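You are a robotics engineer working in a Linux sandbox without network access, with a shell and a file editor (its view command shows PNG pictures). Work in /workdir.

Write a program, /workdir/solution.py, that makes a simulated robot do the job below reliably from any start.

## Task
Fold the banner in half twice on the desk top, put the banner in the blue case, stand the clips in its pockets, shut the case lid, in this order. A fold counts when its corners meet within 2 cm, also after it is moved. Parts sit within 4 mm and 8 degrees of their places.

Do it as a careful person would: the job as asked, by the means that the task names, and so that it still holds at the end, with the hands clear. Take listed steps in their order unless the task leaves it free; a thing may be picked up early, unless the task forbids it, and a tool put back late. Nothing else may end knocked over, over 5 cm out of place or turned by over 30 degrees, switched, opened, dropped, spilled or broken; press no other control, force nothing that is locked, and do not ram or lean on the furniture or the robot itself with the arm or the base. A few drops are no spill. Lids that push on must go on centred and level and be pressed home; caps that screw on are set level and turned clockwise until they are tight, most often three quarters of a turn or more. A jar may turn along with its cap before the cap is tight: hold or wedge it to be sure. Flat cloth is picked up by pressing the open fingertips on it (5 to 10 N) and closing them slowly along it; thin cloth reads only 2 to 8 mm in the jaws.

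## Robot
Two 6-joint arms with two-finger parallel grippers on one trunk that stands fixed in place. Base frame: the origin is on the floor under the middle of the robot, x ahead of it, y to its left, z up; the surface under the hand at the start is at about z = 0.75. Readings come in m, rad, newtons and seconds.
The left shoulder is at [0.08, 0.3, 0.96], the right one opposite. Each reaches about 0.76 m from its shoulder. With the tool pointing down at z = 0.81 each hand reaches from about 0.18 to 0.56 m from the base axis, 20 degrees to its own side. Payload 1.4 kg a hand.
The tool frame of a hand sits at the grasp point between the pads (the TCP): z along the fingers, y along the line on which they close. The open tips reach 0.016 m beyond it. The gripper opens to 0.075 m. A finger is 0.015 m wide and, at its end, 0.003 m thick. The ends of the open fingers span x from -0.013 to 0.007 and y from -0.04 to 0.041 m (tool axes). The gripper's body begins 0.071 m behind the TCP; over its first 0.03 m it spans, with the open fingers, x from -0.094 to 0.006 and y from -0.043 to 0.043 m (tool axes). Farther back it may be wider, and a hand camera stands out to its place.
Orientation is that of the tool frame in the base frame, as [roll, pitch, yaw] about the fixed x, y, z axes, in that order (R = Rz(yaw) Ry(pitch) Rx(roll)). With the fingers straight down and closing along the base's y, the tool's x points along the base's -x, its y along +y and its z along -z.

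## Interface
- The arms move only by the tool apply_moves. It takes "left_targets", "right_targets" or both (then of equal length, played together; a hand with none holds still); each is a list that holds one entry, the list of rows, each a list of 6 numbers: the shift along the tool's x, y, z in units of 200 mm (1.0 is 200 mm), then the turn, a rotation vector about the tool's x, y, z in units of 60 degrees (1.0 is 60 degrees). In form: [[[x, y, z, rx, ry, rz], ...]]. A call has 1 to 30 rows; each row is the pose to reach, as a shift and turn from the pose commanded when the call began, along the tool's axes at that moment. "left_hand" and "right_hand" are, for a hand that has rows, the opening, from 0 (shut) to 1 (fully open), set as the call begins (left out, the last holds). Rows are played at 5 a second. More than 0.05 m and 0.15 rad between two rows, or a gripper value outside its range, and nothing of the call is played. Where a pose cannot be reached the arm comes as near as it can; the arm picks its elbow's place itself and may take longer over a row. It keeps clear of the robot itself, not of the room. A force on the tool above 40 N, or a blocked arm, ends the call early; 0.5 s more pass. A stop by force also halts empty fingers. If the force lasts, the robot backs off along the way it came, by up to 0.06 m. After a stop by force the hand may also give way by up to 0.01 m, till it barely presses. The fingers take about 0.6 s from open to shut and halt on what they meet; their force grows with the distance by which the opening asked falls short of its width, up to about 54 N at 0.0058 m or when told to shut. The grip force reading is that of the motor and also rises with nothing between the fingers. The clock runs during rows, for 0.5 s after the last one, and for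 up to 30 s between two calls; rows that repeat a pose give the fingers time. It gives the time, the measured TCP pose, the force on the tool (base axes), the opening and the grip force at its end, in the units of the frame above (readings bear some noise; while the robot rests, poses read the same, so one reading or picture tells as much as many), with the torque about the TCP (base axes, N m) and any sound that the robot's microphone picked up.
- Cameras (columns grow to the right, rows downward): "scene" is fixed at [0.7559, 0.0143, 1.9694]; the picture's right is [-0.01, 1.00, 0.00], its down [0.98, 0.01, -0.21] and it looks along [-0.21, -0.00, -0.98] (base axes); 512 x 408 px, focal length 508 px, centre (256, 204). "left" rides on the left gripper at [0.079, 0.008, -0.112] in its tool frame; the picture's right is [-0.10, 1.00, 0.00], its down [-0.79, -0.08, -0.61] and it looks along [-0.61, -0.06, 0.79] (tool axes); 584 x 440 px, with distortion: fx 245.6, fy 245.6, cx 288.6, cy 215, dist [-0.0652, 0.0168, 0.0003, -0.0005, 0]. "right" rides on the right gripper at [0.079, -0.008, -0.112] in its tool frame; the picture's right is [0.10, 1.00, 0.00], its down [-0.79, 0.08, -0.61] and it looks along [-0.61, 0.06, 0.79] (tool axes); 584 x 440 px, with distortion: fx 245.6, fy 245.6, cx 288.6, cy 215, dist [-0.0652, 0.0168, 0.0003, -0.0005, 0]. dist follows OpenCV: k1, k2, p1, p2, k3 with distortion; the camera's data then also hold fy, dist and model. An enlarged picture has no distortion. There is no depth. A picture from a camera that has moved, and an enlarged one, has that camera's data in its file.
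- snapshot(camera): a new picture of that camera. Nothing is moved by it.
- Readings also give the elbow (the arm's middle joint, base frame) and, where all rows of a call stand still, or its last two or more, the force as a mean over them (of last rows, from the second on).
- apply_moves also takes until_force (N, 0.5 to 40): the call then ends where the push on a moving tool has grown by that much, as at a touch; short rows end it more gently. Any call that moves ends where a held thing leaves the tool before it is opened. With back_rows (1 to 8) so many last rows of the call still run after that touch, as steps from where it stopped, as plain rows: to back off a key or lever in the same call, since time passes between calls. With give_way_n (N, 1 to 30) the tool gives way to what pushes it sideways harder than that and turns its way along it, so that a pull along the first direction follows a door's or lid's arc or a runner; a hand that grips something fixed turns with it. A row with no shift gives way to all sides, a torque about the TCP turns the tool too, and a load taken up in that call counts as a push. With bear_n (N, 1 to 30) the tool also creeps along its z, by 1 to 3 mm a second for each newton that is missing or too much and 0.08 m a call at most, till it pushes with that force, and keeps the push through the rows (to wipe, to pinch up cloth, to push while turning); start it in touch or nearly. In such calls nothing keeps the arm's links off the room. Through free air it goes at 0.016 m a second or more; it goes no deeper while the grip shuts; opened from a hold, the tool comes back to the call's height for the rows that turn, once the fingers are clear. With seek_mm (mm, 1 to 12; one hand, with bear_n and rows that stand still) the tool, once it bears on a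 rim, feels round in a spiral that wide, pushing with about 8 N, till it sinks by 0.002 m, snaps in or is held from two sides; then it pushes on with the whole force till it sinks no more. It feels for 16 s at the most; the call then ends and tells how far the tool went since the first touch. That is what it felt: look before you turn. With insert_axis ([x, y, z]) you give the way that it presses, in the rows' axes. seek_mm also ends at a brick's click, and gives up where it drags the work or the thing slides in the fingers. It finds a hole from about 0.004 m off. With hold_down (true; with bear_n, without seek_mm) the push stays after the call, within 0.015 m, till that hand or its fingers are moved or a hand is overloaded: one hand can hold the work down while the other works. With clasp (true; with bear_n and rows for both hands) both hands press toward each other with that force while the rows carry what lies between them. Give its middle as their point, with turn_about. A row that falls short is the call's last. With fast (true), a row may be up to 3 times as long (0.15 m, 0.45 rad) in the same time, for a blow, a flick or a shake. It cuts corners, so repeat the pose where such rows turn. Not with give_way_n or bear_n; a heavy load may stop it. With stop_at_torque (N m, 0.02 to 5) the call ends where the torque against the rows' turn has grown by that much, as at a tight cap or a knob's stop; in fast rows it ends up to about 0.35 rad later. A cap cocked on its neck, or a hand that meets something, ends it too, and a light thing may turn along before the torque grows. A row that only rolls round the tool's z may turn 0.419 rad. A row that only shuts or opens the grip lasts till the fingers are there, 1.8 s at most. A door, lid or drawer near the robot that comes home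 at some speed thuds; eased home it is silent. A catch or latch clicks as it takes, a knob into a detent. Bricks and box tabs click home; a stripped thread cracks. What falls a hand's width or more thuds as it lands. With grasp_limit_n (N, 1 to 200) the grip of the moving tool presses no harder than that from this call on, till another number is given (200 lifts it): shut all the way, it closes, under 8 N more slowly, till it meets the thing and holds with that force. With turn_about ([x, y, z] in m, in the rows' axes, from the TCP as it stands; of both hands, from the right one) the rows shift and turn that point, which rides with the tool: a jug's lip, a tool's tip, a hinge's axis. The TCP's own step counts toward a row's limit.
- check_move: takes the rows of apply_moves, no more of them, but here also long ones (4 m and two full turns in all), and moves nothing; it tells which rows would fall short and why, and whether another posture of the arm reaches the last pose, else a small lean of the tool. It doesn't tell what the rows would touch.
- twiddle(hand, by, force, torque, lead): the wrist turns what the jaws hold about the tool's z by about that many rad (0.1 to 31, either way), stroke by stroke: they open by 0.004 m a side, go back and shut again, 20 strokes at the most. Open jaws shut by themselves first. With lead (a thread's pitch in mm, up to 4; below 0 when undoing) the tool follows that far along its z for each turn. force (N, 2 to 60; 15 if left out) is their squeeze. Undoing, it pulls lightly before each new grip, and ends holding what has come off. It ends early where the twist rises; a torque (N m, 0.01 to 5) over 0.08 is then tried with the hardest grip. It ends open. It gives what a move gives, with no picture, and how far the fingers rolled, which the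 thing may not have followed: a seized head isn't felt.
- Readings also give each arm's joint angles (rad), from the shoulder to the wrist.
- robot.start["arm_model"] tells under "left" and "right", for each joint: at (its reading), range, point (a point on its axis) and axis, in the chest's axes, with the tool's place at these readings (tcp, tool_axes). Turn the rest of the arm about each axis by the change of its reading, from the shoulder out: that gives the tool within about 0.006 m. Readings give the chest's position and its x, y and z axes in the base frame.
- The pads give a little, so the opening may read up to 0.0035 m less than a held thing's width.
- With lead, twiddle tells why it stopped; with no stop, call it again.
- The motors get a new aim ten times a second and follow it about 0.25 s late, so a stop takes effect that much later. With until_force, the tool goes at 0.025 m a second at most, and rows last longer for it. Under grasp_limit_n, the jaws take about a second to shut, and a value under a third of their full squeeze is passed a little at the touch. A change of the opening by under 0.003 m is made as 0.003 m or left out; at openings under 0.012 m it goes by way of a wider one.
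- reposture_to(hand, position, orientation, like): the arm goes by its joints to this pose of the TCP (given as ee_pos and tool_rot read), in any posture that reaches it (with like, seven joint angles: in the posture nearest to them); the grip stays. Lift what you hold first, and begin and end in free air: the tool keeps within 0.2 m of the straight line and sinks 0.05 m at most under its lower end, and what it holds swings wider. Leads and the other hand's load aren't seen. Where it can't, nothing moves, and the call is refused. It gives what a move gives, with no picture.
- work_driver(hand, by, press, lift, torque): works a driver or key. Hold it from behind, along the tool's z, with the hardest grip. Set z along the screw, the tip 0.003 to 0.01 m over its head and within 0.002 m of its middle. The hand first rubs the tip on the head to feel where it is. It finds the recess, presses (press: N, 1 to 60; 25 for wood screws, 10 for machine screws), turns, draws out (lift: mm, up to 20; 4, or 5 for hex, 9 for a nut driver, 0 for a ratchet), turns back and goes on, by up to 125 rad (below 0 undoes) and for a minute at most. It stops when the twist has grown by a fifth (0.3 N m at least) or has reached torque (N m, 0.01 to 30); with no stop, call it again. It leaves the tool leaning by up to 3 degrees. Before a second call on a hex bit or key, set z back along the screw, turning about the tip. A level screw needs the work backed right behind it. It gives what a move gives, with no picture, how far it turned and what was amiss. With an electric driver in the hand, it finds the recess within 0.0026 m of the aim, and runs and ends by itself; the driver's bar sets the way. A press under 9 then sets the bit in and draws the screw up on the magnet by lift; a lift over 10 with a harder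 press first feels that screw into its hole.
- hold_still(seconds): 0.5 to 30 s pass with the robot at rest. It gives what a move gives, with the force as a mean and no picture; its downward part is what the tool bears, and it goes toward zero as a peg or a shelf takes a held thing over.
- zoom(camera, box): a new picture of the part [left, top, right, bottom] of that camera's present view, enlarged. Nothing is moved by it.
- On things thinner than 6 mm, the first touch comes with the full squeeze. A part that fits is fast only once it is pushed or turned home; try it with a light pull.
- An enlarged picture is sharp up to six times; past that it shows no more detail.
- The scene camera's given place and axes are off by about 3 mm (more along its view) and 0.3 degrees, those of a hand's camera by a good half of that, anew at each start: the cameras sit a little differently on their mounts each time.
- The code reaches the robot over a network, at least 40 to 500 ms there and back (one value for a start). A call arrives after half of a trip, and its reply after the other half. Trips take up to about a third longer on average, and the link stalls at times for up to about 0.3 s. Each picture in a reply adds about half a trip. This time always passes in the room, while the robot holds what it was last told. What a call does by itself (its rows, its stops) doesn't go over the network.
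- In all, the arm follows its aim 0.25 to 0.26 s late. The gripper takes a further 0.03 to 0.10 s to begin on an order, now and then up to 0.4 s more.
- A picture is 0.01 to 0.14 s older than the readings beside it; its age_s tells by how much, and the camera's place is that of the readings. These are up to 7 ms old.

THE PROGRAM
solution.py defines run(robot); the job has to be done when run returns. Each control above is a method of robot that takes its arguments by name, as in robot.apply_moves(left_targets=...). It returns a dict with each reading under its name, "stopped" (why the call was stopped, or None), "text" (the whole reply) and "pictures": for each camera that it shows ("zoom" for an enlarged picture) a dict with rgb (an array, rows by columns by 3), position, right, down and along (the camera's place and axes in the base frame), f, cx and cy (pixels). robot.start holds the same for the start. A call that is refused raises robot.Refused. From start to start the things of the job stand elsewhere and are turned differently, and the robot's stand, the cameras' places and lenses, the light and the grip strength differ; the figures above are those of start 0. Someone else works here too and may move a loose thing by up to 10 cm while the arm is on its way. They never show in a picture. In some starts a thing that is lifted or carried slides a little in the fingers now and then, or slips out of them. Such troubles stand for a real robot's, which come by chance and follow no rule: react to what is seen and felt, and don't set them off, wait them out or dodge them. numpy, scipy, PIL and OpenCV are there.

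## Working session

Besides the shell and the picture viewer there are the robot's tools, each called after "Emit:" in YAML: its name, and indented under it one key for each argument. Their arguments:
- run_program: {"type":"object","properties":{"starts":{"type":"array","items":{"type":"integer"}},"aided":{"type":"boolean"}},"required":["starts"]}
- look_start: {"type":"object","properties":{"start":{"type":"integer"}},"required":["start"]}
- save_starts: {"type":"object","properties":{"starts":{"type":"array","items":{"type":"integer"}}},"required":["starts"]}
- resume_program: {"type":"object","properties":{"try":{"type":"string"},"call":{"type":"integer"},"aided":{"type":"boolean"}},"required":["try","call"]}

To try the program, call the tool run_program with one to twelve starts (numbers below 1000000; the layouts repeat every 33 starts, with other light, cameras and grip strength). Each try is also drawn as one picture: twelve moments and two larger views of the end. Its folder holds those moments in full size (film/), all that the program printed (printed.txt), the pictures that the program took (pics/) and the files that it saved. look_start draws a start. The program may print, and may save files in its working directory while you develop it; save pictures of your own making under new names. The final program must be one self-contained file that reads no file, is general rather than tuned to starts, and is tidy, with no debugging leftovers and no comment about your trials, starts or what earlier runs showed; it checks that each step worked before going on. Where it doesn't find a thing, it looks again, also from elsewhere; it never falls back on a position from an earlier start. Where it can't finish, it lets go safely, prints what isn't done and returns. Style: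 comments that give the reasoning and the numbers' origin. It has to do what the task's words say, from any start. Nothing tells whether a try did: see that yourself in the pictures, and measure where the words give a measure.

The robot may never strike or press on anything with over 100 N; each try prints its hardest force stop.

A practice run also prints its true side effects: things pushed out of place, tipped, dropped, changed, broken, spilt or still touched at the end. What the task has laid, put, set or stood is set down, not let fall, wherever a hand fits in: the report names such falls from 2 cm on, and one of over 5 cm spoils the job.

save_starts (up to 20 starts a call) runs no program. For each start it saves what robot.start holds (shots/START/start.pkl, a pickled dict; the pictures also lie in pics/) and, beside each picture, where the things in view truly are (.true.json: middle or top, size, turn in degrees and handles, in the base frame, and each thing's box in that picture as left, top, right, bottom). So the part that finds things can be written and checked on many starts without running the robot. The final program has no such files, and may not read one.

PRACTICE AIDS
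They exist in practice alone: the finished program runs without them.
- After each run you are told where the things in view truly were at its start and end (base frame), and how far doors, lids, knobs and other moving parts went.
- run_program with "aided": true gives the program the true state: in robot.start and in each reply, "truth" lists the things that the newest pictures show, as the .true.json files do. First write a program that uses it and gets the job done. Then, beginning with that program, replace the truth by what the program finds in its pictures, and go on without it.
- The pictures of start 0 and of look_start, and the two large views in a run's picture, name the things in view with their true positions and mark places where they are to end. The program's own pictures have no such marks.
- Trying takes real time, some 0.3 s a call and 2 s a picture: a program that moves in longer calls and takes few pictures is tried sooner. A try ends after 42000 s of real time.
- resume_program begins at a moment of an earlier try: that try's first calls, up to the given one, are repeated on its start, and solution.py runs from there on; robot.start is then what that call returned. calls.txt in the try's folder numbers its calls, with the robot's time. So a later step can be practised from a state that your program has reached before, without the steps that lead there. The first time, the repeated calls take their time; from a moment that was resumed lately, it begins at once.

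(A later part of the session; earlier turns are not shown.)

```bash
cd /workdir; cat src/30_bannerview.py src/40_eyes.py src/45_calibration.py
```

```text
# ---------------------------------------------------------------------------------------------
# Seeing the banner
# ---------------------------------------------------------------------------------------------

# Measured on the flat banner: its sides, and the middle of the pale stripe inside each short side.
LONG, SHORT, STRIPE = 0.40, 0.30, 0.03


class Tip:
    """A pointed place of the banner's outline, with the two edges that leave it."""

    def __init__(self, place, edges, index):
        self.place, self.edges, self.index = place, edges, index
        self.inward = unit(edges[0] + edges[1])
        self.angle = float(np.arccos(np.clip(edges[0] @ edges[1], -1, 1)))
        self.stripe = 0.0  # how clearly the stripe lies as it does at a true corner, 0 to 1
        self.long_edge = None


class BannerView:
    """The banner's outline on the desk and the tips of that outline, from one picture."""

    def __init__(self, camera, low, high, height=0.002):
        self.camera = camera
        self.chart = chart = Chart(low, high, height)
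        self.tint = camera.sample(np.where(camera.hidden, 0, purpleness(camera.rgb)), chart.points)
        self.hidden = cv2.dilate(camera.sample(camera.hidden.astype(np.uint8), chart.points, 1), disc(4))
        self.hidden[[0, 1, -2, -1]] = self.hidden[:, [0, 1, -2, -1]] = 1
        ground = cv2.morphologyEx((self.tint > 0.3).astype(np.uint8), cv2.MORPH_OPEN, disc(1))
        # The print is too pale to tell from the floor by itself, but it is never far from the ground colour.
        mask = ground | (cv2.morphologyEx(ground, cv2.MORPH_CLOSE, disc(11)) & (self.tint > 0.06))
        labels, count = ndimage.label(ndimage.binary_fill_holes(cv2.morphologyEx(mask, cv2.MORPH_CLOSE, disc(2))))
        sizes = np.bincount(labels.ravel(), minlength=2)[1:]
        self.mask = labels == 1 + sizes.argmax()
        self.area = sizes.max() * chart.cell**2
        self.found = self.area > 4e-4
        self.tips = []
        if self.found:
            self.middle = chart.points[self.mask][:, :2].mean(0)
            self.line = self._even(chart.outline(self.mask))
            self._find_tips()

    @staticmethod
    def _even(line):
        """The outline smoothed and with one point for each millimetre."""
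        line = ndimage.gaussian_filter1d(line, 1.5, axis=0, mode="wrap")
        line = np.vstack([line, line[:1]])
        run = np.append(0, np.cumsum(np.linalg.norm(np.diff(line, axis=0), axis=1)))
        steps = np.arange(0, run[-1], 0.001)
        return np.column_stack([np.interp(steps, run, line[:, k]) for k in (0, 1)])

    def _find_tips(self):
        line = self.line
        ahead, behind = np.roll(line, -18, 0) - line, np.roll(line, 18, 0) - line
        opening = (np.arctan2(behind[:, 1], behind[:, 0]) - np.arctan2(ahead[:, 1], ahead[:, 0])) % (2 * np.pi)
        sharpest = (opening == ndimage.minimum_filter1d(opening, 31, mode="wrap")) & (opening < np.radians(140))
        for index in np.flatnonzero(sharpest & (self.chart.read(self.hidden, line) == 0)):
            sides = [line[(index + sign * np.arange(5, 26)) % len(line)] for sign in (1, -1)]
            edges = [unit(side[10:].mean(0) - side[:10].mean(0)) for side in sides]
            tip = Tip(line[index], edges, index)
            if np.radians(55) < tip.angle < np.radians(125):
                along = np.linalg.solve(np.array([edges[0], -edges[1]]).T, sides[1].mean(0) - sides[0].mean(0))
                meeting = sides[0].mean(0) + along[0] * edges[0]
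                if norm(meeting - tip.place) < 0.007:
                    tip.place = meeting
                    self._find_stripe(tip)
            self.tips.append(tip)

    def _find_stripe(self, tip):
        """A true corner, unlike a fold, has the stripe beside one edge, ending on the other."""
        sideways = np.linspace(0.006, 0.022, 5)[:, None]
        depths = np.arange(0.005, 0.056, 0.001)
        for long_edge, short_edge in (tip.edges, tip.edges[::-1]):
            patch = tip.place + sideways[..., None] * short_edge + depths[None, :, None] * long_edge
            inside = self.chart.read(self.mask.astype(np.float32), patch) > 0.5
            pale = ((self.chart.read(self.tint, patch) < 0.4) & inside).mean(0)
            dark = ((self.chart.read(self.tint, patch) > 0.4) & inside).mean(0)
            for middle in np.arange(STRIPE - 0.009, STRIPE + 0.005, 0.001):
                off = depths - middle
                score = min(pale[abs(off) < 0.0015].mean(), dark[off < -0.008].mean(),
                            dark[(off > 0.008) & (off < 0.016)].mean())
                if score > tip.stripe:
                    tip.stripe, tip.long_edge = score, long_edge
# ---------------------------------------------------------------------------------------------
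# Looking
# ---------------------------------------------------------------------------------------------

# Drawn back and aside, the hands hide least of the desk from the scene camera.
PARKED = {hand: (np.array([0.16, 0.5 * SIDE[hand], 1.0]), tool(0.9 * SIDE[hand])) for hand in HANDS}


def fill_hull(mask, pixels):
    cv2.fillConvexPoly(mask, cv2.convexHull(np.clip(pixels, -4000, 4000).round().astype(np.int32)), 1)


def box_corners(low, high):
    return np.array(list(product(*zip(low, high))))


class Eyes:
    """Takes pictures with the cameras' true places, and keeps track of the case."""

    def __init__(self, robot, arms):
        self.robot, self.arms = robot, arms
        self.overview = Camera(robot.start["pictures"]["scene"])
        self.scene_error = np.zeros(6)
        self.mount_error = {hand: np.zeros(6) for hand in HANDS}
        self.case = None

    def scene(self, points=None):
        """A picture of the scene camera, enlarged to just hold the given points."""
        if points is None:
            camera = Camera(self.robot.snapshot(camera="scene")["pictures"]["scene"])
        else:
            pixels, size = self.overview.pixels(points), np.array(self.overview.rgb.shape[1::-1])
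            low = np.clip(np.floor(pixels.min(0)) - 3, 0, size - 20)
            high = np.clip(np.ceil(pixels.max(0)) + 4, low + 20, size)
            camera = Camera(self.robot.zoom(camera="scene", box=[int(v) for v in (*low, *high)])["pictures"]["zoom"])
        camera = camera.moved(self.scene_error, self.overview.position)
        camera.hidden = self._behind_arms(camera, HANDS)
        return camera

    def from_hand(self, hand):
        arms = self.arms
        camera = Camera(self.robot.snapshot(camera=hand)["pictures"][hand])
        (read_at, read_axes), (point, axes) = arms.reading(hand), arms.pose(hand)
        camera = camera.moved(np.append(point - read_at, turn_between(read_axes, axes)), read_at)
        camera = camera.moved((self.mount_error[hand].reshape(2, 3) @ axes.T).ravel(), point)
        # The outline of fingers and gripper, traced in a picture and taken back into the tool's axes.
        mask = np.zeros(camera.rgb.shape[:2], np.uint8)
        finger = np.array([[0.007, 0, 0.017], [0.007, 0.004, 0.017], [-0.005, 0.016, -0.015], [-0.028, 0.06, -0.038],
                           [-0.045, 0.05, -0.055], [-0.045, 0, -0.04]]) + [0, arms.gap(hand) / 2, 0]
        body = np.array([[x, y, z] for x, z in ((-0.03, -0.038), (-0.06, -0.13)) for y in (-0.075, 0.075)])
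        for part in (finger, finger * [1, -1, 1], body):
            fill_hull(mask, camera.pixels(point + part @ axes.T))
        camera.hidden = cv2.dilate(mask, disc(3)) > 0
        return camera

    def _behind_arms(self, camera, hands):
        """The pixels that the arms may hide, from generous boxes round their links."""
        mask = np.zeros(camera.rgb.shape[:2], np.uint8)
        cube = box_corners([-1] * 3, [1] * 3)
        for hand in hands:
            point, axes = self.arms.pose(hand)
            chain = [np.append(ARM_ROOT[hand], SHOULDER_Z), np.array(self.arms.state[hand + "_elbow"]),
                     point - axes @ (WRIST_TO_TCP + [0, 0, WRIST_LINK]), point - axes @ (WRIST_TO_TCP - [0, 0, 0.05])]
            for start, end, girth in zip(chain, chain[1:], (0.04, 0.04, 0.05)):
                fill_hull(mask, camera.pixels(np.vstack([start + girth * cube, end + girth * cube])))
            half = self.arms.gap(hand) / 2
            fingers = np.vstack([box_corners([-0.013, -half - 0.004, 0], [0.007, half + 0.004, TIP]),
                                 box_corners([-0.085, -0.06, -0.11], [0.006, 0.06, -0.06])])
            for part in (fingers, box_corners([0, -0.03, -0.16], [0.105, 0.03, -0.09])):
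                fill_hull(mask, camera.pixels(point + part @ axes.T))
        return mask > 0

    def find_case(self):
        """Look for the case all over the desk, and fit it in an enlarged picture. The hands should be parked."""
        camera = self.scene()
        colour = blueness(camera.rgb)
        chart = Chart([0.1, -0.9], [0.8, 0.5], FRAME_TOP, 0.005)
        seen = camera.sample(np.where(camera.hidden, 0, colour - 0.5).astype(np.float32), chart.points)
        # From above it is a blue square with a grey frame round four pockets, and bare desk before and beside it.
        offsets = np.stack(np.meshgrid(*[np.arange(-0.22, 0.221, 0.005)] * 2, indexing="ij"), -1)
        yaws, scores = np.radians(np.arange(-36, 37, 6)), []
        for yaw in yaws:
            x, y = np.moveaxis(offsets @ yawed(yaw)[:2, :2], -1, 0)
            out = np.maximum(abs(x), abs(y)) - CASE_HALF
            pocket = (abs(x - POCKET_X) < POCKET_HALF[0]) & (np.abs(y[..., None] - POCKET_YS).min(-1) < POCKET_HALF[1])
            pattern = np.select([(out > 0.02) & (out < 0.05) & (x < 0), out > 0, pocket, x < DIVIDER_X[0]], [-1, 0, 2, -2], 1)
            scores.append(cv2.filter2D(seen, -1, pattern.astype(np.float32), borderType=cv2.BORDER_CONSTANT))
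        score, yaw = np.max(scores, 0), yaws[np.argmax(scores, 0)]
        peaks = np.argwhere(score == ndimage.maximum_filter(score, 9))
        peaks = sorted(map(tuple, peaks), key=lambda peak: -score[peak])[:6]
        # Other blue things look much the same at this coarse scale; the edges tell them apart.
        fits = [self._fit_case(camera, [*chart.points[peak][:2], yaw[peak]], (8, 5, 3)) for peak in peaks]
        guess = max(fits, key=lambda fit: fit[2])[0]
        camera = self.scene(Case(*guess).point(box_corners([-0.16, -0.16, 0], [0.2, 0.16, 0.1])))
        numbers, _, found = self._fit_case(camera, guess, (12, 6, 3))
        log('case', numbers.round(4), round(found, 2), [round(f[2], 2) for f in fits])
        if found > 0.5:
            self.case = Case(*numbers)
        return found > 0.5

    @staticmethod
    def _fit_case(camera, guess, reaches):
        return fit_edges(lambda v: (Case(*v).solid(), camera), guess, [0.03, 0.03, 0.2], blueness(camera.rgb), reaches, camera.hidden)

    def register(self, camera, pivot, spread, reaches):
        """How a camera has to be shifted and turned to see the case where it stands."""
        solid = self.case.solid()
        return fit_edges(lambda change: (solid, camera.moved(change, pivot)), np.zeros(6), spread,
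                         blueness(camera.rgb), reaches, camera.hidden)

    def banner(self):
        """The banner as it lies on the desk to the left of the case."""
        low, high = self.case.place + [-0.21, 0.1], self.case.place + [0.36, 0.76]
        camera = self.scene(box_corners(at(low, 0), at(high, 0.02)))
        # The label inside the lid is purple too.
        mask = camera.hidden.astype(np.uint8)
        lid = box_corners([-LID_LENGTH, -CASE_HALF, 0], [0, CASE_HALF, 0]) @ turn([0, self.case.lid, 0]).T
        fill_hull(mask, camera.pixels(self.case.point(HINGE + lid)))
        camera.hidden = mask > 0
        return BannerView(camera, low, high)
# ---------------------------------------------------------------------------------------------
# Calibration: the hands lie several degrees from where they read, almost wholly through zero errors
# of the joints. A few looks at the case from each hand tell these, and the cameras' own errors.
# ---------------------------------------------------------------------------------------------

# Places of the TCP in the case's frame and the spots looked at: near ones first, all well above banner and clips.
VIEWPOINTS = {
    "right": [([-0.11, 0.0, 0.16], [-0.03, 0.0, 0.0]), ([-0.03, -0.12, 0.14], [-0.02, 0.0, 0.0]),
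              ([-0.08, 0.27, 0.16], [-0.02, 0.0, 0.0])],
    "left": [([-0.12, 0.22, 0.17], [-0.02, 0.0, 0.0]), ([0.03, 0.3, 0.17], [0.0, 0.0, 0.0]),
             ([-0.12, 0.46, 0.2], [0.0, 0.0, 0.0])],
}


def looking_pose(hand, point, target):
    """A pose at the point whose camera has the target in the half of its picture that the fingers leave free."""
    way = target - point - UP * 0.11
    yaw = bearing(way)
    out = outward(hand, point)
    yaw = out + np.clip(wrap(yaw - out), -1.6, 1.6)
    tilt = max(0.0, np.arctan2(norm(way[:2]) + 0.08, -way[2]) - 0.35)
    return within_reach(hand, (point, tool(yaw, min(tilt, 0.8))))


class Calibration:
    """A linear least-squares estimate of the case's place, the scene camera's error and each arm's errors."""

    def __init__(self, eyes):
        self.eyes, self.case = eyes, eyes.case
        mount = [0.0017] * 3 + [0.003] * 3
        spread = np.concatenate([[0.03, 0.03, 0.05], [0.003] * 3 + [0.005] * 3, [0.035] * 6, mount, [0.035] * 6, mount])
        self.normal, self.pull = np.diag(spread**-2.0), np.zeros(len(spread))
        self.slots = {"scene": slice(3, 9), "left": slice(9, 21), "right": slice(21, 33)}
        self.errors = np.zeros(len(spread))

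    def add(self, name, effect, pivot, change, covariance):
        """Take in that a camera, as now corrected, still needed this change to fit the case."""
        rows = np.zeros((6, len(self.errors)))
        rows[:, self.slots[name]] = effect
        rows[:2, :2] = -np.eye(2)
        rows[:, 2] = -np.array([*across(pivot[:2] - self.case.place), 0, 0, 0, 1])
        weighted = rows.T @ np.linalg.inv(covariance)
        self.normal += weighted @ rows
        self.pull += weighted @ (change + rows @ self.errors)
        self.errors = np.linalg.solve(self.normal, self.pull)
        eyes = self.eyes
        eyes.case = Case(*self.case.place + self.errors[:2], self.case.yaw + self.errors[2])
        eyes.scene_error = self.errors[self.slots["scene"]]
        for hand in HANDS:
            zero_error, eyes.mount_error[hand] = self.errors[self.slots[hand]].reshape(2, 6)
            eyes.arms.set_zero_error(hand, zero_error)

    def add_scene(self):
        eyes = self.eyes
        camera = eyes.scene(eyes.case.point(box_corners([-0.15, -0.15, 0], [0.2, 0.15, 0.1])))
        change, covariance, found = eyes.register(camera, camera.position, [0.02] * 6, (6, 3))
        log('cal scene', (change[:3]*1000).round(1), np.degrees(change[3:]).round(2), round(found, 2))
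        if found > 0.4:
            self.add("scene", np.eye(6), camera.position, change, covariance)

    def add_view(self, hand, first):
        """Returns whether the case was made out."""
        eyes, arms = self.eyes, self.eyes.arms
        camera, (point, axes) = eyes.from_hand(hand), arms.pose(hand)
        # Before the first view is in, the picture may be thirty pixels off: several guesses are followed up.
        guesses = [np.zeros(6)]
        if first:
            guesses += [np.append(np.zeros(3), 0.06 * sign * axis) for axis in camera.axes.T for sign in (1, -1)]
        for guess in guesses:
            change, covariance, found = eyes.register(camera.moved(guess, point), point, [0.015] * 3 + [0.08] * 3,
                                                      (24, 14, 8, 4, 3) if first else (10, 6, 4, 3))
            log('cal', hand, (change[:3]*1000).round(1), np.degrees(change[3:]+guess[3:]).round(2), round(found, 2))
            if found > 0.6:
                effect = jacobian(hand, arms.joints(hand))
                # Backlash, largest in the first joint, makes each posture a little different.
                play = effect @ np.diag(np.array([0.006, 0.003, 0.003, 0.003, 0.003, 0.003])**2) @ effect.T
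                self.add(hand, np.hstack([effect, np.kron(np.eye(2), axes)]), point, change + guess, covariance + play)
                return True
        return False


def calibrate(eyes):
    arms = eyes.arms
    calibration = Calibration(eyes)
    calibration.add_scene()
    for hand in ("right", "left"):
        seen = 0
        for place, target in VIEWPOINTS[hand]:
            arms.go(hand, looking_pose(hand, eyes.case.point(place), eyes.case.point(target)), gap=0.0, speed=0.4, wait=1)
            seen += calibration.add_view(hand, seen == 0)
        arms.go(hand, PARKED[hand], speed=0.4)
```

```bash
cd /workdir; cat src/50_cloth.py dev/dbg.py dev/e8.py; cat dev/*.sh; ls runs
```

```text
# ---------------------------------------------------------------------------------------------
# Handling cloth
# ---------------------------------------------------------------------------------------------

PINCH_OPENING = 0.05
PINCH_DEPTH = 0.017  # the arm gives about 0.4 N for each millimetre, so this presses with some 7 N
TRAVEL_HEIGHT = 0.15  # of the TCP, clear of the case's walls, the clips and the crumpled banner


class Pinch:
    """A way for a hand to pinch the cloth at a place."""

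    def __init__(self, hand, place, closing, slack=0.5, floor=0.0):
        self.hand, self.place, self.floor = hand, np.array(place), floor
        self.cost, self.yaw, self.tilt = level_jaws(hand, at(place, TIP + floor), closing, slack) or (np.inf, 0, 0)
        self.axes = tool(self.yaw, self.tilt)

    def pose(self, rise, shift=(0, 0)):
        """The pose with the fingertips this far above the place."""
        return at(self.place + shift, self.floor + rise) - TIP * self.axes[:, 2], self.axes


class ClothHands:
    """The moves that spreading, folding and stowing have in common."""

    def __init__(self, arms):
        self.arms = arms

    def holds(self, hand):
        """Shut on nothing the jaws read 0; a single layer reads about 0.8 mm."""
        return self.arms.gap(hand) > 0.0004

    def approach(self, pinches, rise=0.04):
        arms = self.arms
        paths = {}
        for pinch in pinches:
            point, axes = arms.aim[pinch.hand]
            above = upright(pinch.hand, at(pinch.place, TRAVEL_HEIGHT), pinch.yaw)
            paths[pinch.hand] = [(np.append(point[:2], max(point[2], above[0][2])), axes), above, pinch.pose(rise + 0.03), pinch.pose(rise)]
        arms.follow(paths, [0.3, 0.45, 0.25, 0.12], {pinch.hand: PINCH_OPENING for pinch in pinches})

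    def pinch(self, pinches):
        """From just above: press the open fingertips on the cloth, close them slowly, and lift a little."""
        arms = self.arms
        arms.follow({p.hand: [p.pose(0.012)] for p in pinches}, 0.1, wait=1)
        # Going on the same way, the joints keep the same lag, so what is off here can be taken out on the way down.
        shifts = {p.hand: (p.pose(0.012)[0] - arms.pose(p.hand)[0])[:2] for p in pinches}
        arms.follow({p.hand: [p.pose(-PINCH_DEPTH, shifts[p.hand])] for p in pinches}, 0.06)
        for p in pinches: log('press',p.hand[0],p.place.round(3),'yaw',round(np.degrees(p.yaw)),'tilt',round(p.tilt,1),'off',((arms.pose(p.hand)[0]-p.pose(0)[0])*1000).round(),arms.state[p.hand+'_force'])
        shut = {p.hand: 0.0 for p in pinches}
        arms.grip(shut, grasp_limit_n=30)
        arms.grip(shut, grasp_limit_n=200)
        for p in pinches: log('shut',p.hand[0],'off',((arms.pose(p.hand)[0]-p.pose(0)[0])*1000).round(),np.degrees(turn_between(p.axes,arms.pose(p.hand)[1])).round(),arms.state[p.hand+'_force'],arms.gap(p.hand))
        arms.follow({p.hand: [p.pose(0.05)] for p in pinches}, 0.15)
        log('up',[arms.gap(p.hand) for p in pinches])
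        return all(self.holds(p.hand) for p in pinches)

    def let_go(self, hands, park=True):
        arms = self.arms
        arms.grip({hand: 0.03 for hand in hands})
        paths = {}
        for hand in hands:
            point, axes = arms.aim[hand]
            top = np.append(point[:2], max(point[2], DESK_Z + TRAVEL_HEIGHT))
            paths[hand] = [(point + UP * 0.04, axes), upright(hand, top, yaw_of(axes))] + [PARKED[hand]] * park
        arms.follow(paths, [0.15, 0.3, 0.5][:2 + park])

    def abreast(self, x, middle, span, height):
        """Poses for both hands side by side."""
        return {hand: upright(hand, at((x, middle + SIDE[hand] * span / 2), height)) for hand in HANDS}

    def carry(self, stations, speed=0.2):
        """Both hands through a list of abreast() poses. Returns whether both still hold."""
        self.arms.follow({hand: [station[hand] for station in stations] for hand in HANDS}, speed)
        return all(map(self.holds, HANDS))

    def span(self):
        return norm(self.arms.pose("left")[0] - self.arms.pose("right")[0])

    def stretch(self, x, middle, span, height):
        """Draw the hands apart till the cloth holds them back. Returns how far apart they are then."""
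        while span < 0.52:
            span += 0.025
            if not self.carry([self.abreast(x, middle, span, height)], 0.1):
                return None
            log('stretch',round(span,3),round(self.span(),3))
            if self.span() < span - 0.018:
                break
        return self.span()


class Spreader(ClothHands):
    """Opens the heap out: by a corner, then by the diagonal, then by a long edge till it lies flat."""

    def __init__(self, arms, eyes):
        super().__init__(arms)
        self.eyes = eyes

    @property
    def edge(self):
        """The desk's near edge."""
        return self.eyes.case.place[0] - 0.175

    def middle_for(self, span):
        """Where the hands' middle must be for the right one to stay clear of the case."""
        return self.eyes.case.place[1] + CASE_HALF + 0.06 + span / 2

    @staticmethod
    def pinch_at(hand, tip):
        return Pinch(hand, tip.place + 0.03 * tip.inward, bearing(tip.inward), slack=1.0)

    def best_pair(self, view):
        """The two tips that are most likely the ends of a long edge, or else of the diagonal."""
        best, most = None, 0
        for left, right in permutations(view.tips, 2):
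            way = right.place - left.place
            length = norm(way)
            if way[1] > -0.4 * length or length < 0.28:
                continue
            worth = 0.0
            for tip, toward in ((left, way / length), (right, -way / length)):
                worth += 0.6 * np.clip((2.4 - tip.angle) / 0.8, 0, 1)
                if tip.stripe > 0.6 and length < LONG + 0.02:
                    worth += 2.5 * np.clip((tip.long_edge @ toward - 0.75) / 0.2, -1, 1)
            worth += 1.5 * np.clip((length - 0.28) / 0.1, 0, 1) + 0.5 * (length < LONG + 0.02)
            if worth > most:
                pinches = [self.pinch_at("left", left), self.pinch_at("right", right)]
                worth -= 0.3 * sum(pinch.cost for pinch in pinches)
                if worth > most:
                    best, most = pinches, worth
        log('pair',round(most,2),best and [p.place.round(3) for p in best])
        return best if most > 2.0 else None

    def take_diagonal(self, view):
        """Hung by one tip, the banner's lowest point is the farthest corner: lay that down and take it too."""
        arms = self.arms
        choices = [(self.pinch_at("left", tip), tip) for tip in view.tips]
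        pinch, _ = min(choices, key=lambda c: 0.5 * c[0].cost + c[1].angle - 2 * c[1].stripe - 8 * norm(c[1].place - view.middle))
        self.approach([pinch])
        if not self.pinch([pinch]):
            return False
        x, y = self.edge + 0.14, max(self.eyes.case.place[1] + 0.23, -0.08)
        path = [(pinch.place, 0.25), ((x, y), 0.48), ((x, y + 0.1), 0.38), ((x, y + 0.26), 0.26), ((x, y + 0.34), 0.2)]
        arms.go("left", *[upright("left", at(*station)) for station in path], speed=0.3)
        if not self.holds("left"):
            return False
        view = self.eyes.banner(); ban(self.eyes.robot.last); save_view(view)
        if not view.tips:
            return False
        tail = max(view.tips, key=lambda tip: norm(tip.place - arms.aim["left"][0][:2]) + 0.02 * tip.stripe)
        pinch = self.pinch_at("right", tail)
        if pinch.cost == np.inf:
            return False
        self.approach([pinch])
        return self.pinch([pinch])

    def stretch_and_lay(self):
        """Let the banner hang between the hands, then draw it out over the desk, away from the robot."""
        arms, x = self.arms, self.edge + 0.04
        span = min(self.span() - 0.02, 0.4)
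        arms.follow({hand: [upright(hand, at(arms.aim[hand][0], 0.22), yaw_of(arms.aim[hand][1]))] for hand in HANDS}, 0.25)
        if not self.carry([self.abreast(x, self.middle_for(0.42), span - 0.02, 0.36)], 0.25):
            return False
        span = self.stretch(x, self.middle_for(0.42), span, 0.36)
        if span is None:
            return False
        middle = self.middle_for(span)
        stations = [(0.0, 0.33), (0.03, 0.26), (0.14, 0.14), (0.24, 0.06), (0.29, 0.03)]
        return self.carry([self.abreast(x + out, middle, span - 0.003, height) for out, height in stations])

    def spread(self, rounds=4):
        for _ in range(rounds):
            view = self.eyes.banner(); ban(self.eyes.robot.last); save_view(view)
            log('view',round(view.area,3))
            if view.area > 0.95 * LONG * SHORT:
                return view
            pinches = self.best_pair(view)
            if pinches:
                self.approach(pinches)
            if self.pinch(pinches) if pinches else self.take_diagonal(view):
                self.stretch_and_lay()
            self.let_go(HANDS)
        view = self.eyes.banner(); ban(self.eyes.robot.last); save_view(view)
import time as _time, pickle as _pickle
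_T0=_time.time()
_A=[None]
def log(*x):
    t=_A[0].state['time'] if _A[0] else 0
    with open('log.txt','a') as f: print(f"[{t}|{_time.time()-_T0:.0f}]",*x,file=f)
def thing(r,name): return [t for t in r.get('truth',[]) if t['name']==name]
def show(a,tag,hands=HANDS):
    _A[0]=a
    for h in hands:
        p,R=a.pose(h)
        log(tag,h[0],p.round(3),'err',np.round((p-a.aim[h][0])*1000).astype(int),np.round(np.degrees(turn_between(a.aim[h][1],R))).astype(int),'F',a.state[h+'_force'],'gap',a.gap(h),(a.state['stopped'] or '')[:90])
def ban(r,tag=''):
    t=thing(r,'banner')
    if t:
        C=np.array(t[0]['own_corners'])
        log('  ban',tag,t[0]['own_corners'],t[0]['lies_open'],t[0]['top_z'],[int(1000*norm(C[i]-C[(i+1)%4])) for i in range(4)]); return C
def proj0(c,p):
    d=np.array(p)-c['position']; z=d@c['along']
    return np.array([c['cx']+c['f']*(d@c['right'])/z,c['cy']+c['f']*(d@c['down'])/z])
def zoom_at(robot,c,p,half):
    u=proj0(c,p); r=half*c['f']/((np.array(p)-c['position'])@c['along'])
    box=[max(0,int(u[0]-r)),max(0,int(u[1]-r)),min(512,int(u[0]+r)),min(408,int(u[1]+r))]
    return robot.zoom(camera='scene',box=box)
def lean(hand,p,yaw=None,tmin=0.0,room=0.2):
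    o=outward(hand,p)
    for t in np.arange(tmin,1.5,0.05):
        R=tool(o if yaw is None else yaw,t,o)
        if joint_room(hand,np.array(p),R)>room: return np.array(p),R
    log('unreachable',hand,p); return np.array(p),tool(o if yaw is None else yaw,0.6,o)
class Spy:
    "keeps the truth of the last picture"
    def __init__(s,r): s.r=r; s.start=r.start; s.last=r.start; s.Refused=r.Refused
    def __getattr__(s,k):
        f=getattr(s.r,k)
        def g(*a,**kw):
            out=f(*a,**kw)
            if out.get('pictures'): s.last=out
            if out.get('stopped'): log('STOP',k,out['stopped'][:160])
            return out
        return g
def run(robot):
    import traceback
    try: main(Spy(robot))
    except Exception: log(traceback.format_exc()[-900:])
_N=[0]
def save_view(v,label=''):
    im=np.ascontiguousarray(v.camera.sample(v.camera.rgb,v.chart.points)[...,::-1])
    px=lambda p:tuple(int(round(x)) for x in ((p-v.chart.low)/v.chart.cell)[::-1])
    if v.found:
        for p in v.line[::3]: cv2.circle(im,px(p),0,(0,255,0),-1)
        for t in v.tips:
            col=(0,0,255) if t.stripe>0.6 else (0,255,255)
            for e in t.edges: cv2.line(im,px(t.place),px(t.place+e*(0.05 if e is t.long_edge and t.stripe>.6 else 0.02)),col,2)
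            cv2.putText(im,f'{np.degrees(t.angle):.0f}',px(t.place-0.016*t.inward),0,0.6,col,2)
    cv2.putText(im,label+f' A={v.area:.3f}',(3,im.shape[0]-8),0,0.7,(255,255,255),2)
    _N[0]+=1; cv2.imwrite(f'view{_N[0]:02d}.jpg',im)
def begin(robot):
    a=Arms(robot); _A[0]=a; e=Eyes(robot,a)
    a.follow({k:[(a.aim[k][0]+[0,0,0.04],a.aim[k][1]),PARKED[k]] for k in HANDS},speed=0.4)
    e.find_case(); calibrate(e)
    _pickle.dump((a.zero_error,e.mount_error,e.scene_error,vars(e.case)),open('cal.pkl','wb'))
    return a,e
def main(robot):
    a,e=begin(robot)
    Spreader(a,e).spread(4)
#!/bin/bash
cd /workdir; cat src/*.py dev/dbg.py dev/$1.py > solution.py; python3 -m py_compile solution.py && echo built
#!/bin/bash
# prints log.txt of the last batch of runs (optional grep pattern)
B=$(ls runs | tail -1 | cut -d_ -f1)
for R in runs/${B}_*; do echo "== $R"; cat $R/log.txt 2>/dev/null | grep -E "${1:-.}" | cut -c1-${2:-200}; done
#!/bin/bash
# contact sheet of the last batch: pics.sh COLS GLOB
B=$(ls runs | tail -1 | cut -d_ -f1)
python3 dev/sheet.py v/a.png $1 $(ls runs/${B}_*/pics/*$2.png | grep -v /000_)
#!/bin/bash
# one row per start of the last batch (or batch $2): view*.jpg, scaled to width $1
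cd /workdir; python3 - "$@" <<'P'
import glob,sys,cv2,numpy as np,os
w=int(sys.argv[1]) if len(sys.argv)>1 else 300
B=sys.argv[2] if len(sys.argv)>2 else sorted(os.listdir('runs'))[-1].split('_')[0]
pat=sys.argv[3] if len(sys.argv)>3 else 'view*.jpg'
rows=[]
for R in sorted(glob.glob(f'runs/{B}*')):
    ims=[cv2.imread(f) for f in sorted(glob.glob(R+'/'+pat))]
    if not ims: continue
    h=int(w*ims[0].shape[0]/ims[0].shape[1]); ims=[cv2.resize(i,(w,h),interpolation=cv2.INTER_AREA) for i in ims]
    n=max(1,2400//w)
    for k in range(0,len(ims),n):
        r=np.hstack(ims[k:k+n]); cv2.putText(r,R[5:],(3,14),0,0.5,(0,255,255),1); rows.append(r)
W=max(r.shape[1] for r in rows)
cv2.imwrite('v/a.png',np.vstack([np.pad(r,((0,2),(0,W-r.shape[1]),(0,0))) for r in rows]))
P
002_start1
004_start0
005_start0
006_start1
006_start12
006_start2
006_start3
006_start5
006_start8
007_start0
007_start19
007_start3
007_start7
008_start3
008_start9
009_start13
009_start15
009_start17
009_start2
009_start23
009_start7
010_start13
010_start17
010_start25
010_start30
010_start8
011_start13
011_start17
011_start8
012_start15
012_start17
012_start2
012_start7
```

```bash
cd /workdir; ls runs/012_start7 runs/012_start7/film; cat runs/012_start7/log.txt | cut -c1-220; cat runs/012_start7/calls.txt | cut -c1-140 | tail -70
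```

```text
runs/012_start7:
cal.pkl
calls.txt
film
film.png
log.txt
pics
printed.txt
solution.py
view01.jpg
view02.jpg
view03.jpg
view04.jpg
view05.jpg
view06.jpg

runs/012_start7/film:
00_0s.png
01_8s.png
02_20s.png
03_31s.png
04_43s.png
05_54s.png
06_72s.png
07_85s.png
08_100s.png
09_117s.png
10_130s.png
11_138s.png
[2.0|8] case [ 0.4375 -0.308   0.0048] 0.92 [np.float64(0.8), np.float64(0.26), np.float64(0.0), np.float64(0.0), np.float64(0.0), np.float64(0.0)]
[2.0|9] cal scene [-4.1  8.9 -3.3] [-0.39 -0.16  0.06] 0.94
[5.4|15] cal right [ 5.9  2.3 -2.6] [ 0.83  0.59 -2.29] 0.92
[8.2|22] cal right [2.4 6.9 1. ] [ 0.43 -0.03  0.35] 0.81
[11.6|30] cal right [ 3.7 -7.5  4.2] [ 0.18  0.01 -0.04] 0.88
[17.4|42] cal left [-0.8  1.5 -6.4] [ 2.61 -2.02 -1.02] 0.89
[19.6|48] cal left [-0.7 -3.4  5.5] [-0.31 -0.16  0.02] 0.83
[21.8|53] cal left [-2.  -2.4 12.2] [ 0.24 -0.3  -0.48] 0.73
[25.1|61]   ban  [[0.455, 0.172, 0.764], [0.521, 0.113, 0.752], [0.703, 0.124, 0.751], [0.7, 0.203, 0.751]] 0.29 0.808 [89, 182, 79, 247]
[25.1|61] view 0.034
[25.1|61] pair 0 None
[31.5|84] press l [0.481 0.151] yaw 65 tilt 0.0 off [ 1.  0. -3.] [-0.3, -0.4, 7.0]
[35.9|117] shut l off [ 8. -3. -1.] [-2. -2. -1.] [-2.4, 0.1, 8.1] 0.0043
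[37.3|127] up [0.0026]
[43.1|177]   ban  [[0.397, 0.259, 0.923], [0.348, 0.268, 0.811], [0.407, 0.004, 0.751], [0.455, 0.152, 0.751]] 0.26 0.971 [122, 277, 155, 210]
[49.8|217] press r [0.368 0.018] yaw -32 tilt 0.0 off [ 1. -0.  2.] [-1.8, -1.1, 9.5]
[54.3|254] shut r off [8. 7. 2.] [ 3. -1.  1.] [-4.6, -3.1, 7.7] 0.0023
[55.6|267] up [0.0023]
[61.5|317] stretch 0.276 0.278
[62.5|323] stretch 0.301 0.299
[63.6|331] stretch 0.326 0.325
[64.8|341] stretch 0.351 0.347
[65.8|351] stretch 0.376 0.358
[74.6|414]   ban  [[0.604, 0.265, 0.753], [0.449, 0.215, 0.751], [0.62, -0.111, 0.751], [0.462, 0.005, 0.751]] 0.47 0.79 [162, 368, 196, 296]
[74.6|414] view 0.055
[74.6|414] pair 5.29 [array([0.473, 0.202]), array([ 0.587, -0.119])]
[81.8|439] press l [0.473 0.202] yaw 66 tilt 0.0 off [-1. -1. -4.] [-1.6, -0.8, 8.3]
[81.8|439] press r [ 0.587 -0.119] yaw 8 tilt 0.4 off [9. 3. 4.] [-2.6, 0.6, 6.3]
[86.5|475] shut l off [ 0. -1. -4.] [-1.  0. -0.] [-1.0, -0.9, 10.2] 0.0017
[86.5|475] shut r off [14.  6.  4.] [ 3. -3.  1.] [-3.1, 0.9, 6.5] 0.0109
[87.8|486] up [0.0017, 0.0106]
[93.7|529] stretch 0.341 0.339
[94.8|537] stretch 0.366 0.349
[95.8|544] stretch 0.391 0.356
[104.6|603]   ban  [[0.392, 0.242, 0.76], [0.588, 0.214, 0.788], [0.579, -0.127, 0.751], [0.42, -0.165, 0.751]] 0.71 0.788 [199, 343, 163, 408]
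[104.6|603] view 0.084
[104.6|603] pair 3.07 [array([0.407, 0.221]), array([ 0.431, -0.136])]
[111.4|626] press l [0.407 0.221] yaw 38 tilt 0.0 off [-1. -0. -3.] [-1.7, -0.8, 10.6]
[111.4|626] press r [ 0.431 -0.136] yaw -31 tilt 0.0 off [-5. -1. 45.] [-4.9, -1.9, 28.4]
[118.1|670] shut l off [-2.  2. -3.] [-1.  1. -0.] [-2.9, 0.6, 11.5] 0.0
[118.1|670] shut r off [-14. -12.  45.] [-1.  5.  1.] [-2.3, -3.7, 29.2] 0.0
[119.5|679] up [0.0, 0.0]
[123.4|689]   ban  [[0.391, 0.243, 0.758], [0.591, 0.21, 0.79], [0.579, -0.127, 0.751], [0.428, -0.157, 0.751]] 0.7 0.79 [205, 339, 153, 401]
[123.4|689] view 0.083
[123.4|689] pair 2.98 [array([0.408, 0.223]), array([ 0.435, -0.128])]
[130.2|709] press l [0.408 0.223] yaw 44 tilt 0.0 off [-1.  0. -3.] [-1.1, -0.6, 11.1]
[130.2|709] press r [ 0.435 -0.128] yaw -21 tilt 0.0 off [-3.  7. 37.] [-2.7, 4.2, 24.9]
[130.2|718] STOP apply_moves stopped in row 1 (right hand): the force on the tool passed its limit at 40 N (the readings are from after the stop); the commanded pose is now the measured one
[132.6|728] shut l off [-3.  1. -2.] [-1.  1. -0.] [0.0, 0.5, 0.4] 0.0
[132.6|728] shut r off [-3.  9. 38.] [3. 1. 0.] [-1.2, -0.3, 1.2] 0.0
[134.1|738] up [0.0, 0.0]
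[137.8|747]   ban  [[0.396, 0.239, 0.754], [0.591, 0.21, 0.79], [0.579, -0.127, 0.751], [0.428, -0.157, 0.751]] 0.69 0.79 [200, 339, 153, 397]
8 8.5 s snapshot
9 11.6 s apply_moves
10 11.8 s snapshot
11 14.4 s apply_moves
12 17.4 s apply_moves
13 17.6 s snapshot
14 19.6 s apply_moves
15 19.8 s snapshot
16 21.8 s apply_moves
17 22.0 s snapshot
18 25.1 s apply_moves
19 25.4 s zoom
20 28.8 s apply_moves
21 30.1 s apply_moves
22 31.5 s apply_moves
23 34.4 s apply_moves
24 35.9 s apply_moves
25 37.3 s apply_moves
26 43.1 s apply_moves
27 43.3 s zoom
28 47.1 s apply_moves
29 48.5 s apply_moves
30 49.8 s apply_moves
31 53.3 s apply_moves
32 54.3 s apply_moves
33 55.6 s apply_moves
34 57.4 s apply_moves
35 60.4 s apply_moves
36 61.5 s apply_moves
37 62.5 s apply_moves
38 63.6 s apply_moves
39 64.8 s apply_moves
40 65.8 s apply_moves
41 70.0 s apply_moves
42 71.6 s apply_moves
43 74.6 s apply_moves
44 74.9 s zoom
45 79.0 s apply_moves
46 80.4 s apply_moves
47 81.8 s apply_moves
48 85.0 s apply_moves
49 86.5 s apply_moves
50 87.8 s apply_moves
51 89.6 s apply_moves
52 92.5 s apply_moves
53 93.7 s apply_moves
54 94.8 s apply_moves
55 95.8 s apply_moves
56 100.4 s apply_moves
57 101.5 s apply_moves
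58 104.6 s apply_moves
59 104.9 s zoom
60 108.7 s apply_moves
61 110.0 s apply_moves
62 111.4 s apply_moves
63 117.1 s apply_moves
64 118.1 s apply_moves
65 119.5 s apply_moves
66 120.7 s apply_moves
67 123.4 s apply_moves
68 123.7 s zoom
69 127.5 s apply_moves
70 128.8 s apply_moves
71 130.2 s apply_moves
72 131.2 s apply_moves
73 132.6 s apply_moves
74 134.1 s apply_moves
75 135.2 s apply_moves
76 137.8 s apply_moves
77 138.0 s zoom
```

```bash
cd /workdir; cat runs/012_start2/log.txt | cut -c1-220; dev/views.sh 300 012
```

```text
[2.1|9] case [ 0.3882 -0.2699  0.0048] 0.89 [np.float64(0.84), np.float64(0.0), np.float64(0.0), np.float64(0.0), np.float64(0.0), np.float64(0.0)]
[2.1|11] cal scene [-0.1 -4.5  2.3] [ 0.21 -0.    0.01] 0.89
[6.4|17] cal right [ 2.2 -0.2 -0.4] [ 1.09 -0.9   0.59] 0.94
[9.6|25] cal right [ 1.3  0.6 -2.4] [ 0.49 -0.35  0.28] 0.78
[13.3|33] cal right [ 1.6 -5.9 -1.7] [ 0.19 -0.62 -0.1 ] 0.89
[19.6|47] cal left [-8.8 -6.9  7.9] [-4.33  0.62  4.62] 0.9
[22.2|54] cal left [ 3.7  1.1 -4.1] [-0.23 -1.42 -0.14] 0.77
[24.7|59] cal left [ 2.1  3.8 17.6] [ 0.3  -0.72 -0.25] 0.76
[28.4|68]   ban  [[0.264, 0.204, 0.766], [0.35, 0.17, 0.751], [0.477, 0.211, 0.751], [0.357, 0.166, 0.805]] 0.22 0.83 [93, 133, 139, 107]
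[28.4|68] view 0.026
[28.4|68] pair 0 None
[36.0|99] press l [0.512 0.162] yaw -70 tilt 0.0 off [ 0. -0.  6.] [-2.8, 0.5, 9.9]
[39.7|131] shut l off [ 2. -0.  6.] [ 0. -1. -0.] [-4.5, 1.3, 10.1] 0.0026
[41.2|145] up [0.0022]
[46.5|191]   ban  [[0.412, 0.039, 0.761], [0.313, 0.084, 0.759], [0.302, 0.306, 0.939], [0.281, 0.309, 0.824]] 0.23 0.952 [108, 286, 116, 306]
[54.6|241] press r [0.4   0.059] yaw 29 tilt 0.1 off [2. 1. 2.] [-0.9, -0.1, 7.4]
[59.8|296] shut r off [6. 3. 3.] [ 2. -0.  0.] [-0.7, -0.3, 9.9] 0.0019
[61.2|313] up [0.0019]
[66.9|369] stretch 0.284 0.283
[68.2|382] stretch 0.309 0.308
[69.5|395] stretch 0.334 0.327
[70.8|409] stretch 0.359 0.338
[79.9|476]   ban  [[0.578, -0.067, 0.751], [0.398, -0.013, 0.752], [0.498, 0.275, 0.757], [0.418, 0.252, 0.751]] 0.43 0.784 [187, 304, 83, 356]
[79.9|476] view 0.05
[79.9|476] pair 5.0 [array([0.449, 0.231]), array([ 0.562, -0.067])]
[87.1|498] press l [0.449 0.231] yaw 54 tilt 0.0 off [-1. -0.  2.] [-5.3, -0.6, 11.6]
[87.1|498] press r [ 0.562 -0.067] yaw 51 tilt 0.4 off [3. 4. 4.] [-6.4, -3.1, 7.7]
[91.7|532] shut l off [ 9. -5.  3.] [-3. -2. -0.] [-4.8, -0.5, 12.2] 0.0019
[91.7|532] shut r off [ 8. 12.  4.] [ 2. -2. -0.] [-5.5, -2.4, 7.5] 0.0026
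[93.2|543] up [0.0019, 0.0026]
[99.5|590] stretch 0.315 0.307
[100.8|598] stretch 0.34 0.316
[110.2|654]   ban  [[0.558, -0.084, 0.759], [0.419, 0.076, 0.778], [0.416, 0.153, 0.757], [0.514, 0.247, 0.755]] 0.33 0.788 [212, 79, 135, 333]
[110.2|654] view 0.037
[110.2|654] pair 4.55 [array([0.552, 0.225]), array([ 0.544, -0.08 ])]
[117.9|681] press l [0.552 0.225] yaw -73 tilt 0.0 off [4. 1. 7.] [-9.0, 0.8, 10.1]
[117.9|681] press r [ 0.544 -0.08 ] yaw -36 tilt 0.3 off [6. 1. 2.] [-3.0, -0.2, 6.5]
[123.3|732] shut l off [ 9. -0.  7.] [ 0. -2. -0.] [-4.3, 0.7, 9.0] 0.0022
[123.3|732] shut r off [17.  7.  2.] [ 2. -3.  0.] [-4.2, 0.1, 7.2] 0.0026
[124.9|747] up [0.0022, 0.0026]
[131.5|812] stretch 0.306 0.284
[141.7|892]   ban  [[0.573, -0.092, 0.751], [0.444, 0.029, 0.76], [0.374, 0.15, 0.76], [0.512, 0.19, 0.753]] 0.34 0.787 [177, 139, 143, 288]
[141.7|892] view 0.039
[141.7|892] pair 2.32 [array([0.398, 0.158]), array([ 0.552, -0.095])]
[149.5|917] press l [0.398 0.158] yaw -103 tilt 0.0 off [ 3. -0.  2.] [-6.8, -0.7, 15.2]
[149.5|917] press r [ 0.552 -0.095] yaw 88 tilt 0.3 off [3. 5. 1.] [-3.1, -0.6, 6.9]
[154.6|957] shut l off [18. -2.  3.] [ 0. -4. -0.] [-3.2, 0.1, 14.4] 0.0026
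[154.6|957] shut r off [12.  9.  2.] [ 1. -3. -0.] [-4.4, -1.9, 6.8] 0.0022
[156.1|971] up [0.0026, 0.0022]
[162.8|1027] stretch 0.3 0.301
[164.2|1037] stretch 0.325 0.325
[165.7|1048] stretch 0.35 0.35
[167.0|1057] stretch 0.375 0.373
[168.3|1067] stretch 0.4 0.394
[169.7|1078] stretch 0.425 0.412
[170.8|1087] stretch 0.45 0.425
[184.7|1181]   ban  [[0.529, -0.052, 0.751], [0.498, 0.046, 0.786], [0.531, 0.383, 0.768], [0.433, 0.243, 0.756]] 0.34 0.791 [108, 339, 171, 310]
```

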